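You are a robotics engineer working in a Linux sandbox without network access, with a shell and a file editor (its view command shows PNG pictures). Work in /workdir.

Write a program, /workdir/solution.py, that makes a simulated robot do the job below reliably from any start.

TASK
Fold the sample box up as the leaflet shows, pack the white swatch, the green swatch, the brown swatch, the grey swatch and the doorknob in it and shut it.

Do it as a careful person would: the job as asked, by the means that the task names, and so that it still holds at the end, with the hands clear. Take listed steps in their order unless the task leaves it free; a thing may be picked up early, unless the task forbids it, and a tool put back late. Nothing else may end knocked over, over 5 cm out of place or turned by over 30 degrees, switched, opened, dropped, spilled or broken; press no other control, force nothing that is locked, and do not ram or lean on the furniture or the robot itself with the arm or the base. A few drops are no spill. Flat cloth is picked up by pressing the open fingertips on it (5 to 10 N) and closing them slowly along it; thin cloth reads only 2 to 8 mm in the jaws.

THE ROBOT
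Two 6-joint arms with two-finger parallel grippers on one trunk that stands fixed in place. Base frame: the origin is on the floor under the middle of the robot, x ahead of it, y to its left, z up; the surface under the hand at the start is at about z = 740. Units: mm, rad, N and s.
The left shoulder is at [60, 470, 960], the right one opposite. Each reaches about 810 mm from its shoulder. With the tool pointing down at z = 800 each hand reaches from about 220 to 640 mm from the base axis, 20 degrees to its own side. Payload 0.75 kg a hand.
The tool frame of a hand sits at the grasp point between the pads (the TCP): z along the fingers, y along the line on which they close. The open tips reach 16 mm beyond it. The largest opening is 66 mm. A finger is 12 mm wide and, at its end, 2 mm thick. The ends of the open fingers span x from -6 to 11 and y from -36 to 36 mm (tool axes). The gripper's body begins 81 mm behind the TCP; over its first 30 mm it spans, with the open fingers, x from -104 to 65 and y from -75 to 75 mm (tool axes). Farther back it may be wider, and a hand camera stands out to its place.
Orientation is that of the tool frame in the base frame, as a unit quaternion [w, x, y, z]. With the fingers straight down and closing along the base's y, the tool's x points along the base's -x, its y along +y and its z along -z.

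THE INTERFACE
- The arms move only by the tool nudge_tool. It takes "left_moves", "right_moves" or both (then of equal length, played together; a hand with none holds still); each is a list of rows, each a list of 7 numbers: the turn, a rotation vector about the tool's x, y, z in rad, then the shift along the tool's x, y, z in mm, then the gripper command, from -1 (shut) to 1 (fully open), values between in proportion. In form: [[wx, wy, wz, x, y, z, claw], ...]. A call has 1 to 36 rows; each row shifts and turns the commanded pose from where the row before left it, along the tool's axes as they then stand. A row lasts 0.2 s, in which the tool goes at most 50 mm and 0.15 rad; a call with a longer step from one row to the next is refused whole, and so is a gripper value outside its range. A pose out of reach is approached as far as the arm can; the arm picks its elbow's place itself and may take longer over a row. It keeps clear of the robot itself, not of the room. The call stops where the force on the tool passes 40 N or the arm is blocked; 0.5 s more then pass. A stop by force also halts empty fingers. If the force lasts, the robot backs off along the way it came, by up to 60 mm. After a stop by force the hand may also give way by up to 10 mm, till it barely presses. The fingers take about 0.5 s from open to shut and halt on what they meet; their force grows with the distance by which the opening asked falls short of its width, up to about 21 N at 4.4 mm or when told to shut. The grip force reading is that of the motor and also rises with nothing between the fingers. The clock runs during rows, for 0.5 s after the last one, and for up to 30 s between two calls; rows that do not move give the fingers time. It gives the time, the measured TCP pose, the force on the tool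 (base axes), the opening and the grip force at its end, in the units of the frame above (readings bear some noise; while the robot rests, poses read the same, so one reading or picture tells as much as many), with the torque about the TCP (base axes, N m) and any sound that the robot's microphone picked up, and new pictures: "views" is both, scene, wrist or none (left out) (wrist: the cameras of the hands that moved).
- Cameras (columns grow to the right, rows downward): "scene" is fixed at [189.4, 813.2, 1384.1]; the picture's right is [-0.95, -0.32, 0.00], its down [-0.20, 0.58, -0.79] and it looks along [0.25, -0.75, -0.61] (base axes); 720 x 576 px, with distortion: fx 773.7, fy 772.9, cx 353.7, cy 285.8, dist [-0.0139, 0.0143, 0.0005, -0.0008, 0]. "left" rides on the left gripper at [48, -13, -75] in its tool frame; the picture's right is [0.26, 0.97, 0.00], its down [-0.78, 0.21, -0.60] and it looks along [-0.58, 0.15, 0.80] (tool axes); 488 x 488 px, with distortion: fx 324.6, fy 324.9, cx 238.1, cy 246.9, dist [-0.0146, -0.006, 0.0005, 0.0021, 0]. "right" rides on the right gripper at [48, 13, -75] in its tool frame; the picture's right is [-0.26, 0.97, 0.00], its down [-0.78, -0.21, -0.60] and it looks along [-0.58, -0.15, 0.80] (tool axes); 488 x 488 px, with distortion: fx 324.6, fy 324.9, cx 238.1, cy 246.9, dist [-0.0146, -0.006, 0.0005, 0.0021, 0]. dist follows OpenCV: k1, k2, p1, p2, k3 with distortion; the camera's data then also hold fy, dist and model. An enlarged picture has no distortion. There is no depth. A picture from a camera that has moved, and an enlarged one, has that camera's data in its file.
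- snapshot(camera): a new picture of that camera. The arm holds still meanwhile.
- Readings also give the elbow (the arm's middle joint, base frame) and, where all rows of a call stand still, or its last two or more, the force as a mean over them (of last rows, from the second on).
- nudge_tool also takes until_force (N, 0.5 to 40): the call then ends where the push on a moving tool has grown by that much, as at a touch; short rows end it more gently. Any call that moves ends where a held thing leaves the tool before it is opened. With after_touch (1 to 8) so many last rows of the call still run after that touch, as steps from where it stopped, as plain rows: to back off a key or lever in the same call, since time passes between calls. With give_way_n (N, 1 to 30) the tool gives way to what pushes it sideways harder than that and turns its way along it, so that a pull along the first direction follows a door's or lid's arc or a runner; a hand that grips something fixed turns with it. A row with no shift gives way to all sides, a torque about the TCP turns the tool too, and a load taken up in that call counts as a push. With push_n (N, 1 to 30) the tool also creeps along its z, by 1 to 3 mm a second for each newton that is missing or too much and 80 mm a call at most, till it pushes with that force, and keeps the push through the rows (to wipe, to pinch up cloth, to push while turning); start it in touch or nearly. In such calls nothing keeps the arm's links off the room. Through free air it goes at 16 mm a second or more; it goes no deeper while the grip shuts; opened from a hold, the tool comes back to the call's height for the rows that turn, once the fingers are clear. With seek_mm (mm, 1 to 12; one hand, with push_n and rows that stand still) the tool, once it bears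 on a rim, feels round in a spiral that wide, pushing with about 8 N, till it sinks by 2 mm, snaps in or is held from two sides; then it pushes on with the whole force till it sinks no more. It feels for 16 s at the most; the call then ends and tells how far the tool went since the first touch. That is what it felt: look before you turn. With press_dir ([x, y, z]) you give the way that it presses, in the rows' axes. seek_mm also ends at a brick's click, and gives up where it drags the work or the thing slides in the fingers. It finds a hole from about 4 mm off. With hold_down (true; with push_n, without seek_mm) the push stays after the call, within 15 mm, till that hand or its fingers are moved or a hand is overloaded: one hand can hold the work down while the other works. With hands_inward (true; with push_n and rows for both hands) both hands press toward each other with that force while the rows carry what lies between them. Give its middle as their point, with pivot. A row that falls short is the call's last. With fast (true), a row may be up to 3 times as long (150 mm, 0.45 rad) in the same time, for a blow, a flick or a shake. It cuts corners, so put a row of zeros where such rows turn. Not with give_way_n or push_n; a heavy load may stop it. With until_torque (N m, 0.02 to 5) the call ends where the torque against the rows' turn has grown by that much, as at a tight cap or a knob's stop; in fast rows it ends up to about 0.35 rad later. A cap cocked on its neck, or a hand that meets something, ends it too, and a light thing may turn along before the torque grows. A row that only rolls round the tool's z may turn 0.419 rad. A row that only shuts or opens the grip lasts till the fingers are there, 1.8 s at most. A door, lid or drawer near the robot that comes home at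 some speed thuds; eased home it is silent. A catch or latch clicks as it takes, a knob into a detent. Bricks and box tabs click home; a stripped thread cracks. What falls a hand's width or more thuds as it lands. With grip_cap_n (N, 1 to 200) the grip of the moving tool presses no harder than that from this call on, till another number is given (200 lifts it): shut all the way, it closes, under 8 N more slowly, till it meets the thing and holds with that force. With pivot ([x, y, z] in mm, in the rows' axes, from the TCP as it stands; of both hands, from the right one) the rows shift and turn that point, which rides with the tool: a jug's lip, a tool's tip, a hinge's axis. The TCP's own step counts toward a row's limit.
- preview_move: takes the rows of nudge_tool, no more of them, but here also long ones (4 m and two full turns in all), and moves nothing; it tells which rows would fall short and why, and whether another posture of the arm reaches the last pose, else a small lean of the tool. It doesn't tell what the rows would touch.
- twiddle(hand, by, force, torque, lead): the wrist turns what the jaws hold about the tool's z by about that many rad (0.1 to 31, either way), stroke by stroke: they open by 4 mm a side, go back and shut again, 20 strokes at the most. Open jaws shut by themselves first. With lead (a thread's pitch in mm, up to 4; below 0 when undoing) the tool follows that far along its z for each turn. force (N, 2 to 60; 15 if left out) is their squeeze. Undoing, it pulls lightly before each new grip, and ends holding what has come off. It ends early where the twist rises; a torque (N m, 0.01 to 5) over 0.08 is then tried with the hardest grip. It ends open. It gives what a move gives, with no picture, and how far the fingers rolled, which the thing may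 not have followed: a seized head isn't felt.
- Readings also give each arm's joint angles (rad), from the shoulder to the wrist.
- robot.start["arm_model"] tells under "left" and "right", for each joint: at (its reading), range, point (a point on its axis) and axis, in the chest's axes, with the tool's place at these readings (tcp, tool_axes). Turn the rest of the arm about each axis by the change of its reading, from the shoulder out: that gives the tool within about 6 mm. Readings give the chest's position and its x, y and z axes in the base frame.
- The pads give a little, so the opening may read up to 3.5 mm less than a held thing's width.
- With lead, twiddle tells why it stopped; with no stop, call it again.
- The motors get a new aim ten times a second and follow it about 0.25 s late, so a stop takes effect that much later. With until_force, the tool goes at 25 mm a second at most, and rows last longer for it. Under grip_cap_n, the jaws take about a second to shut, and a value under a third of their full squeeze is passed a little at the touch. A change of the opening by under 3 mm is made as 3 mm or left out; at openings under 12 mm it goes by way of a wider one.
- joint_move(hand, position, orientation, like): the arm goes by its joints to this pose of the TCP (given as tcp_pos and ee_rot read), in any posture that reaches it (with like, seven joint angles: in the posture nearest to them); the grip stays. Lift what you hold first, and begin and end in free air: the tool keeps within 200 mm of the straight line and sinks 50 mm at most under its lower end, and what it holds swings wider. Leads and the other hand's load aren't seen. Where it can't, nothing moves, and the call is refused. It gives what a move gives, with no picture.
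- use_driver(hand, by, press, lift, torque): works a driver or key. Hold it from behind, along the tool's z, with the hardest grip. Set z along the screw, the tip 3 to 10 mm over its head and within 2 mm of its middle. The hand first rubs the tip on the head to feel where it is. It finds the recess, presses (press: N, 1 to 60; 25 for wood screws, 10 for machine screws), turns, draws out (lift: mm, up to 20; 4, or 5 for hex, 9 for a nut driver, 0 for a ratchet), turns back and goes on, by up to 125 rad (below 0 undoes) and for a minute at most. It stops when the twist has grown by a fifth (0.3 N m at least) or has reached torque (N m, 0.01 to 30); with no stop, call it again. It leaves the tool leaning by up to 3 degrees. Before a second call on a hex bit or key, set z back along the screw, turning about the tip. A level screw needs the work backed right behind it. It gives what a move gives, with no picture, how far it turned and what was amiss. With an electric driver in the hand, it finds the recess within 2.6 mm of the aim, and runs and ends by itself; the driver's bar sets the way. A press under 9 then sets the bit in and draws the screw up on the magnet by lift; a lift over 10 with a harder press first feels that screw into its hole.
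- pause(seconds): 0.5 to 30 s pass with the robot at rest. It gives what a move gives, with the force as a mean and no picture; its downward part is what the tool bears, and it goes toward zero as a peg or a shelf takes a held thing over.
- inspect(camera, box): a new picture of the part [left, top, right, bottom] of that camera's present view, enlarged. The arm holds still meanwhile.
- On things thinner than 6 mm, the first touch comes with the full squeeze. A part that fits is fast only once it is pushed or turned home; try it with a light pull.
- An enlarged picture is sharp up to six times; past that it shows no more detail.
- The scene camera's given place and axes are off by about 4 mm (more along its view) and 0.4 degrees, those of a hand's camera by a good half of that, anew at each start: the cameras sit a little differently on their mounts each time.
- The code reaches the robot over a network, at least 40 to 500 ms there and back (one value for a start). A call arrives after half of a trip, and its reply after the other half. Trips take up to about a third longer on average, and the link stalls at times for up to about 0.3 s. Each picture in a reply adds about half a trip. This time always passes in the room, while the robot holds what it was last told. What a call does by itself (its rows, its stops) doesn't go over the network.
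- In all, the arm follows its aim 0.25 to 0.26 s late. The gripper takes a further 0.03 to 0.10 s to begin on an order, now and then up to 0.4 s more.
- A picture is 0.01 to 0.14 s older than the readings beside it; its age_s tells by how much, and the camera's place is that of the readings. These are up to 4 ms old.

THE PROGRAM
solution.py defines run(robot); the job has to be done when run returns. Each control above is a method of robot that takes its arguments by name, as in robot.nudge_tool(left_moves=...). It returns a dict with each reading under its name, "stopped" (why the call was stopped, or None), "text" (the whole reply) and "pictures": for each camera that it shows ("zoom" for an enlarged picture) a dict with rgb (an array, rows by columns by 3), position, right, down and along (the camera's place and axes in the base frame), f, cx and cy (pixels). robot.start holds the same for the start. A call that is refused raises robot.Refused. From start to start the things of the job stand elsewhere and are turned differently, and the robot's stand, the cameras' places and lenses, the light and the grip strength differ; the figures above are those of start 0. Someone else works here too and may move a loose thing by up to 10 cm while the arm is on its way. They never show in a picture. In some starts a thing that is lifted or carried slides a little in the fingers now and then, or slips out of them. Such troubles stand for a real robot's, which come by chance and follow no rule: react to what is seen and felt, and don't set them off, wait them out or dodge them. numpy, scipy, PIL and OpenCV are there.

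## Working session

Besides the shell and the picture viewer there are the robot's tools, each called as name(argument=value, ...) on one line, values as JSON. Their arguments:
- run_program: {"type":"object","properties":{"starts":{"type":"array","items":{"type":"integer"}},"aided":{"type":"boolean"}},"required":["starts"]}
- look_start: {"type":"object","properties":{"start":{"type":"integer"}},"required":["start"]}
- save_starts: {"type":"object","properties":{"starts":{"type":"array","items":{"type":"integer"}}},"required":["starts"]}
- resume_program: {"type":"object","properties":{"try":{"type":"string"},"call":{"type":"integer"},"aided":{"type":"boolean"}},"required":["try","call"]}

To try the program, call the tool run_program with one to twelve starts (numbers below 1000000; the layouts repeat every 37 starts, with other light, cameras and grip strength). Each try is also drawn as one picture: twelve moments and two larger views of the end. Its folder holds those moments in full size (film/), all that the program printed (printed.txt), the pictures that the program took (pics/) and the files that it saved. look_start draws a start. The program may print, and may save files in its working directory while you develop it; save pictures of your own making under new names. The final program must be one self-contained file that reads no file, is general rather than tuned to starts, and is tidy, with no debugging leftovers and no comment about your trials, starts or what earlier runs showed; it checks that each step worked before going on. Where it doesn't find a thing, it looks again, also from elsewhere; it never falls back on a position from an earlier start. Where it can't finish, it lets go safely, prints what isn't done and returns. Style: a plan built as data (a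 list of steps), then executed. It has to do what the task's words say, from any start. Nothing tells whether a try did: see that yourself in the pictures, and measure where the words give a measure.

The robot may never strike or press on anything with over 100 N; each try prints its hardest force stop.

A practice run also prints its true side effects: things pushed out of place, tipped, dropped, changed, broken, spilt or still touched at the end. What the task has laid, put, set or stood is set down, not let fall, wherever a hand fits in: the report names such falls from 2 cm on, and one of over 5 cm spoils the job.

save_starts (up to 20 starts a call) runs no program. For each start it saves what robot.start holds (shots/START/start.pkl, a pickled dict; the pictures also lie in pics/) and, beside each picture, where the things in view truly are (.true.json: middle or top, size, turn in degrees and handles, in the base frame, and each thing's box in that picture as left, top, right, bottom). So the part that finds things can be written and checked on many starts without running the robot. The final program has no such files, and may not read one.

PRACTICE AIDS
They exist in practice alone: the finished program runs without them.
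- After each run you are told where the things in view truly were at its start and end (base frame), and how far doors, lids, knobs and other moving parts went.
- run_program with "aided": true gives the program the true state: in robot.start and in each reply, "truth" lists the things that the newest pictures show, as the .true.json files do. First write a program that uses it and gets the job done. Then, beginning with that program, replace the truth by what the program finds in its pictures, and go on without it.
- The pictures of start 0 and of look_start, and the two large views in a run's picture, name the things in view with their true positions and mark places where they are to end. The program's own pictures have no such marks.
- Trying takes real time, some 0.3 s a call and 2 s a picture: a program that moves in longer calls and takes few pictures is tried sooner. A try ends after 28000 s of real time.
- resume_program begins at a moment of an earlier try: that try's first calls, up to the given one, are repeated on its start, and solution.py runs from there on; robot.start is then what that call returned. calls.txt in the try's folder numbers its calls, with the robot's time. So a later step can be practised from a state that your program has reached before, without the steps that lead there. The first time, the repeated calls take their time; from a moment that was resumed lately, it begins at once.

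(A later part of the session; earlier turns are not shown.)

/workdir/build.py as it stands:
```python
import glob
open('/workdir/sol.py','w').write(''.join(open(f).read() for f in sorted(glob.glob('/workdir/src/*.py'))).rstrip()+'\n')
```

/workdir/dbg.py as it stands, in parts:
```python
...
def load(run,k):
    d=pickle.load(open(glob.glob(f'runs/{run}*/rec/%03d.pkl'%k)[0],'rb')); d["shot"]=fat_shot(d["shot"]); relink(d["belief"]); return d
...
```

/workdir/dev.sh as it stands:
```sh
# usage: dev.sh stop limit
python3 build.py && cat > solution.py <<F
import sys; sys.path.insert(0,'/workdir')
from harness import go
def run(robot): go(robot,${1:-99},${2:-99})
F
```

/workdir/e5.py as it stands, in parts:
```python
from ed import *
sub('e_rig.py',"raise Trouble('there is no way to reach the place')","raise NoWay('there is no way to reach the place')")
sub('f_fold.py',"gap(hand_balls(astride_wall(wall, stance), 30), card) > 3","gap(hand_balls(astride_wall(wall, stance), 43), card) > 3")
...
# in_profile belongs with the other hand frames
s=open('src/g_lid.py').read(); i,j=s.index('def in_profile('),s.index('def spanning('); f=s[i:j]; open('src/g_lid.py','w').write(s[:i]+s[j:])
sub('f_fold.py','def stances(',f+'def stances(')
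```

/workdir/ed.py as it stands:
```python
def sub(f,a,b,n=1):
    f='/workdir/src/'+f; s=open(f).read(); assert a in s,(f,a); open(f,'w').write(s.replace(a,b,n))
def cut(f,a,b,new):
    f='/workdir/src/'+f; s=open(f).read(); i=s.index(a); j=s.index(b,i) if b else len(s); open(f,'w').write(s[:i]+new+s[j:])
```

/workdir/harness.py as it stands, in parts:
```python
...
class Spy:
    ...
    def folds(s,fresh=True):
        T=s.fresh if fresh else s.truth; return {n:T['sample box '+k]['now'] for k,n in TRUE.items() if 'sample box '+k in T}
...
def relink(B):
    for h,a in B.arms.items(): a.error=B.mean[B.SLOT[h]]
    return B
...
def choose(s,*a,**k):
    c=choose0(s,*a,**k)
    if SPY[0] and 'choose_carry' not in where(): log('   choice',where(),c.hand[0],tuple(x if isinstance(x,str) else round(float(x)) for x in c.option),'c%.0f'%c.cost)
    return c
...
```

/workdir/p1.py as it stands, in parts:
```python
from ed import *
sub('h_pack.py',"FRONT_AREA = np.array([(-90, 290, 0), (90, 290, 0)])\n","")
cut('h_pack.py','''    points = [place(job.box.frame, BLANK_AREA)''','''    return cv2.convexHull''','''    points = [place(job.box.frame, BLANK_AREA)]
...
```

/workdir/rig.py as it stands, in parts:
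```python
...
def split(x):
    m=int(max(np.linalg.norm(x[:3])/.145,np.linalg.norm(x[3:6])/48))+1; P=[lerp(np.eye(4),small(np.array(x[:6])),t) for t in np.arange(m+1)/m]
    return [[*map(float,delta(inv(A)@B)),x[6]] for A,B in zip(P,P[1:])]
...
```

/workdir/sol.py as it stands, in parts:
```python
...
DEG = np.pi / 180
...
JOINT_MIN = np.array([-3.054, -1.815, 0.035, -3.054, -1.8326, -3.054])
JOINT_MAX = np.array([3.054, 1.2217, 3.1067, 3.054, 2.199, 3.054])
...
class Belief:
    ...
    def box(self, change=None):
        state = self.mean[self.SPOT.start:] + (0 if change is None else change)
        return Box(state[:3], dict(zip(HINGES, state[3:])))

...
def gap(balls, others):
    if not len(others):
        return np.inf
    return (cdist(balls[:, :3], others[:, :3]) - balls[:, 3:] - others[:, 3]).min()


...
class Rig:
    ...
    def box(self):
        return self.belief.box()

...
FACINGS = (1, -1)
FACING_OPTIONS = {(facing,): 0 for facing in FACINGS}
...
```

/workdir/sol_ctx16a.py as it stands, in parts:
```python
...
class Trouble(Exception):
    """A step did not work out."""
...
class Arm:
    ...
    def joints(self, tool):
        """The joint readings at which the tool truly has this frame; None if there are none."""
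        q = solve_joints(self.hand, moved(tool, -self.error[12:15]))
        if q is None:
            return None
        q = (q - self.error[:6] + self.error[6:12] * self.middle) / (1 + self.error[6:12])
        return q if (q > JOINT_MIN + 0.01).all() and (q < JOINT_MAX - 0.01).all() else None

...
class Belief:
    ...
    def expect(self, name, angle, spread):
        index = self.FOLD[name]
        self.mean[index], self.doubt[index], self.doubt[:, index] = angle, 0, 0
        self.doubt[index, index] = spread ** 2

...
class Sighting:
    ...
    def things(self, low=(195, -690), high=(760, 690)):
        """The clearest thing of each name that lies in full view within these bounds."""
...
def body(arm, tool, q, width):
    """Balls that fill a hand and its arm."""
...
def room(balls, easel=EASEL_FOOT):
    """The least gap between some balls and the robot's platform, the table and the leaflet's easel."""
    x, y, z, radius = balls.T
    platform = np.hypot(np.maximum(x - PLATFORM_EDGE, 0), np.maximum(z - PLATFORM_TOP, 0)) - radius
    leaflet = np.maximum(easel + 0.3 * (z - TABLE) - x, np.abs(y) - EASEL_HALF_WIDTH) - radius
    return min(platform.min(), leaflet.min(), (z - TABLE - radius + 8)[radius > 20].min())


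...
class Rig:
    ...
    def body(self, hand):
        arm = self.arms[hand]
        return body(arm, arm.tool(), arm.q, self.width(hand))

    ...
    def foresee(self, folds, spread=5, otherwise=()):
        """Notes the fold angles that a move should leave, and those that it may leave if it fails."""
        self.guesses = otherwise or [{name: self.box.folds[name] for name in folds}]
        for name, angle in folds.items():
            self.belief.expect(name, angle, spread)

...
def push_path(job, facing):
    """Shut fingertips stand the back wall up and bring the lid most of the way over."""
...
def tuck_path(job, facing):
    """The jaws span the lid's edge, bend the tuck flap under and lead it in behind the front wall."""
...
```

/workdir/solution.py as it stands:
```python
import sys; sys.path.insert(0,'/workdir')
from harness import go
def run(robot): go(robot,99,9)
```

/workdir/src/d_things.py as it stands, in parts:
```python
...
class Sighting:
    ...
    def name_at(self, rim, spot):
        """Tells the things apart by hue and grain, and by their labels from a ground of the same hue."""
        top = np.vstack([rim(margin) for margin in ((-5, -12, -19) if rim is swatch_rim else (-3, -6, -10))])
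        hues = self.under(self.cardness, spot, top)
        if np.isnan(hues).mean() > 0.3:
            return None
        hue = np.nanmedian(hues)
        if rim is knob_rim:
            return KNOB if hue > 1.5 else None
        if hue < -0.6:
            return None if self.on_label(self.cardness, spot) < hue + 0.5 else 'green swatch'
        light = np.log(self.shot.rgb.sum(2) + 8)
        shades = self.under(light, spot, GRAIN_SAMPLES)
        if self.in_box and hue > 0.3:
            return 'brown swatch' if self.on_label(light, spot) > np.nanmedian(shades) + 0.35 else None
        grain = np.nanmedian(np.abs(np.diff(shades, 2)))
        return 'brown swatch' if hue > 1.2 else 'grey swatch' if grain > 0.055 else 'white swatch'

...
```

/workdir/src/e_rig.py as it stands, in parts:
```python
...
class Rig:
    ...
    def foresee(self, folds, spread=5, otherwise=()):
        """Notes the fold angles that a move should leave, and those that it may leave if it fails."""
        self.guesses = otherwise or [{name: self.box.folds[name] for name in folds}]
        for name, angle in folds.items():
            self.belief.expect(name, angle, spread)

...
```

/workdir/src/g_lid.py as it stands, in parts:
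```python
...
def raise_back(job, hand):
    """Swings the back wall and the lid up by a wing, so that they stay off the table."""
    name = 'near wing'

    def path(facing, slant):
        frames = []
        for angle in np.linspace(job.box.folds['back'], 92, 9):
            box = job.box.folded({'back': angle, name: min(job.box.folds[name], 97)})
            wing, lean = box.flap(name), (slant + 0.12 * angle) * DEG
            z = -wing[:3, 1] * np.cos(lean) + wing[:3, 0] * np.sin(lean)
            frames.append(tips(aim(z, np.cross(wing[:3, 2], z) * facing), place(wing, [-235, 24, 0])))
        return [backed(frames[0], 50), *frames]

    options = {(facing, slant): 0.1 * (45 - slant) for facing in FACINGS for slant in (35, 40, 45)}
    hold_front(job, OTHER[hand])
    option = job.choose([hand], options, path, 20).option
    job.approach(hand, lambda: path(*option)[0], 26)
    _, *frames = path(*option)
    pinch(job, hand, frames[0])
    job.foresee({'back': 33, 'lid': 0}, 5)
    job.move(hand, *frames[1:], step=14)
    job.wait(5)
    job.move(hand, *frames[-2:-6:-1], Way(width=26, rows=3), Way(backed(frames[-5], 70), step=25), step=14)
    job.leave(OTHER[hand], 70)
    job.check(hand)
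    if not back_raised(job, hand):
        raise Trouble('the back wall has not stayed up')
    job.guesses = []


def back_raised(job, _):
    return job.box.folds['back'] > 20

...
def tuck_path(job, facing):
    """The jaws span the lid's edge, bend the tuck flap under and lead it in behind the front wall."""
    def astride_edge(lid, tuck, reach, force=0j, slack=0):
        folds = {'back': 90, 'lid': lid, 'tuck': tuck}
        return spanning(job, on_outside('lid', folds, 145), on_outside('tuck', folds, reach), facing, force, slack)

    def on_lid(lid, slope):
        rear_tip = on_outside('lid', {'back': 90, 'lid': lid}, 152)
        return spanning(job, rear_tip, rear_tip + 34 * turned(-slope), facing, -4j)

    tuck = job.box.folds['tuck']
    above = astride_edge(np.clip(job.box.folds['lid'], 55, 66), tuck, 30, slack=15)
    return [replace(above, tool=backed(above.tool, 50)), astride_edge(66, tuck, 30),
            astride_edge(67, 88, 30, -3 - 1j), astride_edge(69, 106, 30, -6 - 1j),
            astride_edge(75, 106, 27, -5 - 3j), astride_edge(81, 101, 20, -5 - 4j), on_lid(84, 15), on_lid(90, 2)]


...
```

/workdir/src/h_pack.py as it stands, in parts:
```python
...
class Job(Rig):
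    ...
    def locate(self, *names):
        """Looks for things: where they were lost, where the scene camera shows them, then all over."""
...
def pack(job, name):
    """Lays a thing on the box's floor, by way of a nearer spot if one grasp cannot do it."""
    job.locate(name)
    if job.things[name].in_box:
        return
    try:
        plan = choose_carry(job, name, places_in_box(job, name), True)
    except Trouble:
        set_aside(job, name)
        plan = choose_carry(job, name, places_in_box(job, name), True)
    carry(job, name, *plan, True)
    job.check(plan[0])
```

```bash
cd /workdir; cat > t28.py <<'E'
from dbg import *
import harness
for run in sorted(glob.glob('runs/081_start*')):
    f=glob.glob(run+'/state/25_*.pkl')
    if not f: continue
    job=pickle.load(open(f[0],'rb'))['job']; relink(job.belief); t0=job.box.folds['tuck']
    out=[]
    for tuck in (None,55,75):
        j=pickle.load(open(f[0],'rb'))['job']; relink(j.belief)
        if tuck: j.belief.expect('tuck',tuck,1)
        j.engaged=set(); fc=j.choose(['right'],FACING_OPTIONS,lambda facing: push_path(j,facing),0).option[0]
        last=push_path(j,fc)[-1]; R=j.arms['right']; pb=body(R,last,R.joints(last),0)
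        j.foresee({'back': 90, 'lid': 61, 'near wing': 92, 'far wing': 94},2.5)
        L=j.arms['left']
        for facing in FACINGS:
            ways=tuck_path(j,facing); q=[L.joints(w.tool) for w in ways]
            if any(x is None for x in q): out.append('%d:none'%facing); continue
            q=np.array(q); m=min((q-JOINT_MIN).min(),(JOINT_MAX-q).min(),q[:,4].min()-.15,(q[:,2].min()-.35)/2)/DEG
            bs=[body(L,w.tool,x,w.width) for w,x in zip(ways,q)]
            out.append('%d:m%.0f r%.0f g%s'%(facing,m,room(np.vstack(bs)),[int(gap(b,pb)) for b in bs] if tuck is None else int(gap(np.vstack(bs),pb))))
    print(run[-3:],'tuck %.0f'%t0,'push',fc,*out)
E
python3 t28.py | cut -c1-220
```

```text
155 tuck 68 push -1 1:none -1:m20 r82 g[9, 28, 36, 38, 43, 46, 43, 26] 1:none -1:m15 r82 g-6 1:none -1:m23 r82 g18
156 tuck 68 push -1 1:none -1:m21 r82 g[10, 28, 36, 38, 43, 46, 43, 26] 1:none -1:m15 r82 g-6 1:none -1:m23 r82 g18
158 tuck 69 push -1 1:none -1:m21 r82 g[10, 29, 36, 38, 43, 46, 43, 26] 1:none -1:m15 r82 g-6 1:none -1:m23 r82 g18
159 tuck 66 push -1 1:none -1:m20 r82 g[8, 27, 36, 38, 43, 46, 43, 26] 1:none -1:m15 r82 g-6 1:none -1:m23 r82 g18
160 tuck 60 push -1 1:none -1:m17 r82 g[0, 23, 36, 38, 43, 46, 43, 26] 1:none -1:m15 r82 g-6 1:none -1:m23 r82 g18
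161 tuck 69 push -1 1:none -1:m22 r82 g[11, 29, 36, 38, 43, 46, 43, 26] 1:none -1:m16 r82 g-6 1:none -1:m24 r82 g18
162 tuck 70 push -1 1:none -1:m20 r82 g[12, 29, 36, 38, 43, 46, 43, 26] 1:none -1:m14 r82 g-6 1:none -1:m22 r82 g18
163 tuck 67 push -1 1:none -1:m20 r82 g[8, 27, 36, 38, 43, 46, 43, 26] 1:none -1:m14 r82 g-6 1:none -1:m23 r82 g18
164 tuck 64 push -1 1:none -1:m19 r82 g[4, 25, 36, 38, 43, 46, 43, 26] 1:none -1:m15 r82 g-6 1:none -1:m23 r82 g18
165 tuck 68 push -1 1:none -1:m21 r82 g[10, 28, 36, 38, 43, 46, 43, 26] 1:none -1:m15 r82 g-6 1:none -1:m23 r82 g18
166 tuck 68 push -1 1:m2 r82 g[9, 28, 36, 38, 43, 46, 43, 26] -1:m20 r82 g[9, 28, 36, 38, 43, 46, 43, 26] 1:m2 r82 g-6 -1:m15 r82 g-6 1:m2 r82 g18 -1:m23 r82 g18
```

```bash
cd /workdir; python3 - <<'E'
from ed import *
sub('d_things.py',"'brown swatch' if hue > 1.2 else","'brown swatch' if hue > 0.65 else")
sub('e_rig.py',"        self.guesses = otherwise or [{name: self.box.folds[name] for name in folds}]","        self.guesses = [folds, *(otherwise or [{name: self.box.folds[name] for name in folds}])]")
sub('g_lid.py',"above = astride_edge(np.clip(job.box.folds['lid'], 55, 66), tuck, 30, slack=15)","above = astride_edge(np.clip(job.box.folds['lid'], 55, 66), max(tuck, 74), 30, slack=17)")
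E
python3 build.py; python3 t28.py | cut -c1-220 | head -5; grep -n "foresee\|expect_bend" src/*.py
```

```text
155 tuck 68 push -1 1:none -1:m23 r82 g[17, 28, 36, 38, 43, 46, 43, 26] 1:none -1:m23 r82 g17 1:none -1:m23 r82 g18
156 tuck 68 push -1 1:none -1:m23 r82 g[17, 28, 36, 38, 43, 46, 43, 26] 1:none -1:m23 r82 g17 1:none -1:m23 r82 g18
158 tuck 69 push -1 1:none -1:m23 r82 g[17, 29, 36, 38, 43, 46, 43, 26] 1:none -1:m23 r82 g17 1:none -1:m23 r82 g18
159 tuck 66 push -1 1:none -1:m23 r82 g[17, 27, 36, 38, 43, 46, 43, 26] 1:none -1:m23 r82 g17 1:none -1:m23 r82 g18
160 tuck 60 push -1 1:none -1:m23 r82 g[17, 23, 36, 38, 43, 46, 43, 26] 1:none -1:m23 r82 g17 1:none -1:m23 r82 g18
src/e_rig.py:290:    def foresee(self, folds, spread=5, otherwise=()):
src/f_fold.py:198:def expect_bend(job, name, angle, spread):
src/f_fold.py:200:    job.foresee({name: angle - inner}, spread, [{name: other} for other in (0, 15, 32, 50, 68)])
src/f_fold.py:269:    expect_bend(job, name, springs_to, 3.5)
src/f_fold.py:273:        expect_bend(job, name, start + 10 * stalled, 4 + 4 * stalled)
src/f_fold.py:358:    expect_bend(job, 'top', 37, 8)
src/f_fold.py:391:    job.foresee({name: rest})
src/f_fold.py:501:    job.foresee({'front': 35, 'top': job.box.folds['top'] - 3}, 4)
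src/f_fold.py:516:    job.foresee({'front': 86, 'top': 73, 'inner': 3, 'near front ear': 100, 'far front ear': 90}, 4, SPRUNG)
src/f_fold.py:566:    job.foresee({**LOCKED, 'top': 97, 'inner': 50}, 2, SPRUNG)
src/f_fold.py:611:    job.foresee(LOCKED, 1, SPRUNG)
src/g_lid.py:53:    job.foresee({'back': 33, 'lid': 0}, 5)
src/g_lid.py:110:    job.foresee({'back': 90, 'lid': 61, 'near wing': 92, 'far wing': 94}, 2.5, ajar)
src/g_lid.py:126:    job.foresee(SHUT, 2, [*ajar, {'lid': 74}])
```

```bash
cd /workdir; python3 - <<'E'
from ed import *
sub('g_lid.py',"""        raise Trouble('the back wall has not stayed up')
    job.guesses = []
""","""        raise Trouble('the back wall has not stayed up')
""")
sub('h_pack.py',"""    job.locate(name)
    if job.things[name].in_box:
        return
    try:""","""    job.guesses = []
    job.locate(name)
    if job.things[name].in_box:
        return
    try:""")
E
python3 build.py; python3 - <<'E'
import glob,re
n=0
for log in sorted(glob.glob('runs/078_start1*/log.txt')+glob.glob('runs/08[01]_start1*/log.txt')):
    step=''
    for l in open(log):
        if l.startswith('=='): step=l.split()[1]
        if 'see#' in l and ' ok ' in l:
            n+=1
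            bad=[m.group(0) for m in re.finditer(r'(\w+) (-?\d+)/(-?\d+)~(\d+)',l) if abs(int(m.group(2))-int(m.group(3)))>max(14,2.5*int(m.group(4))) and m.group(1) not in('T','I')]
            if bad: print(log[5:17],step,l.split()[0],l.split()[1],'GUESS' in l,bad)
print(n)
E
```

```text
078_start134 16 see#96 r False ['fW 33/48~3']
078_start137 15 see#81 l False ['fFE 62/79~3']
078_start137 15 see#82 l False ['fFE 61/79~3']
078_start137 15 see#85 r False ['nFE 100/118~6']
078_start140 15 see#81 l False ['fFE 63/78~3']
078_start140 15 see#82 l False ['fFE 63/78~3']
078_start140 15 see#83 s False ['nFE 99/77~6', 'F 83/41~4']
078_start143 14 see#82 l False ['fFE 76/60~5']
078_start143 14 see#83 l False ['fFE 76/60~5']
080_start153 15 see#71 s False ['F 86/43~6']
081_start160 19 see#110 r False ['B 6/34~5']
081_start160 19 see#115 s False ['nW 102/77~7']
081_start160 19 see#116 l False ['nW 102/77~7']
081_start160 19 see#117 r False ['nW 102/77~7']
081_start161 22 see#113 r False ['fW 113/96~1']
081_start161 23 see#123 r False ['fW 113/96~2']
081_start161 24 see#127 r False ['fW 114/96~2']
2804
```

```bash
cd /workdir; bash dev.sh 99 9; ls runs/079_start149/film | head -20; python3 - <<'E'
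import cv2,glob,numpy as np
ims=[]
for s in (144,146,147,149,150,151,152,155):
    im=cv2.imread(f'runs/079_start{s}/film.png'); a=im[600:1000,70:570][90:300,150:420]; cv2.putText(a,str(s),(3,15),0,.6,(0,255,255),2); ims.append(a)
cv2.imwrite('/tmp/a.png',np.vstack([np.hstack(ims[:4]),np.hstack(ims[4:])]))
E
```

```text
00_0s.png
01_47s.png
02_99s.png
03_157s.png
04_252s.png
05_401s.png
06_558s.png
07_725s.png
08_879s.png
09_1086s.png
10_1337s.png
11_1523s.png
```

View /tmp/a.png

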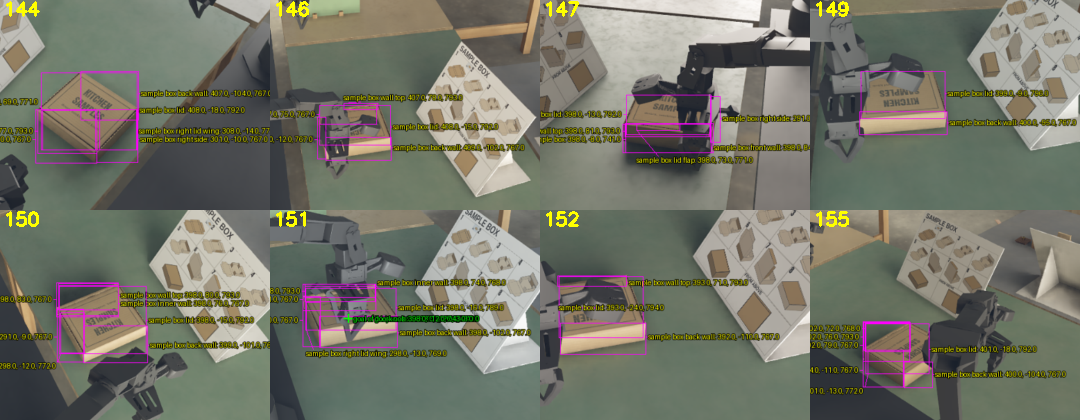

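```bash
cd /workdir && ls && wc -l src/*.py && cat dev.sh && cat solution.py | head -30
```

```text
__pycache__
boxm.py
build.py
c1.py
c10.py
c11.py
c12.py
c2.py
c3.py
c4.py
c5.py
c6.py
c7.py
c8.py
c9.py
cal1.pkl
cal1.py
cal2.pkl
cal2.py
cal3.py
cal4.py
cal5.py
dbg.py
dev.py
dev.sh
dev2.py
dev3.py
dev4.py
dev5.py
dry.py
dry2.py
dryall.sh
e1.py
e2.py
e3.py
e4.py
e5.py
e6.py
e7.py
ed.py
fine.txt
fr.py
fr2.py
fr3.py
fr4.py
fr5.py
fv.py
geo.py
harness.py
kin.py
lay.py
lay2.py
lg.sh
mont.py
p1.py
pics
plat.py
rec
rect.py
rig.py
rig0.py
runs
shots
sol.py
sol_ctx13a.py
sol_ctx14a.py
sol_ctx15a.py
sol_ctx15b.py
sol_ctx16a.py
solution.py
src
st.sh
start0
strokes.py
t1.py
t10.py
t11.py
t12.py
t13.py
t14.py
t15.py
t16.py
t17.py
t18.py
t19.py
t2.py
t20.py
t21.py
t22.py
t23.py
t24.py
t25.py
t26.py
t27.py
t28.py
t3.py
t4.py
t5.py
t6.py
t7.py
t8.py
t9.py
top.py
variant.txt
vis.py
   133 src/a_geometry.py
   105 src/b_box.py
   227 src/c_arm.py
   286 src/d_sight.py
   134 src/d_things.py
   368 src/e_rig.py
   649 src/f_fold.py
   137 src/g_lid.py
   235 src/h_pack.py
   109 src/z_plan.py
  2383 total
# usage: dev.sh stop limit
python3 build.py && cat > solution.py <<F
import sys; sys.path.insert(0,'/workdir')
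from harness import go
def run(robot): go(robot,${1:-99},${2:-99})
F
import sys; sys.path.insert(0,'/workdir')
from harness import go
def run(robot): go(robot,99,9)
```

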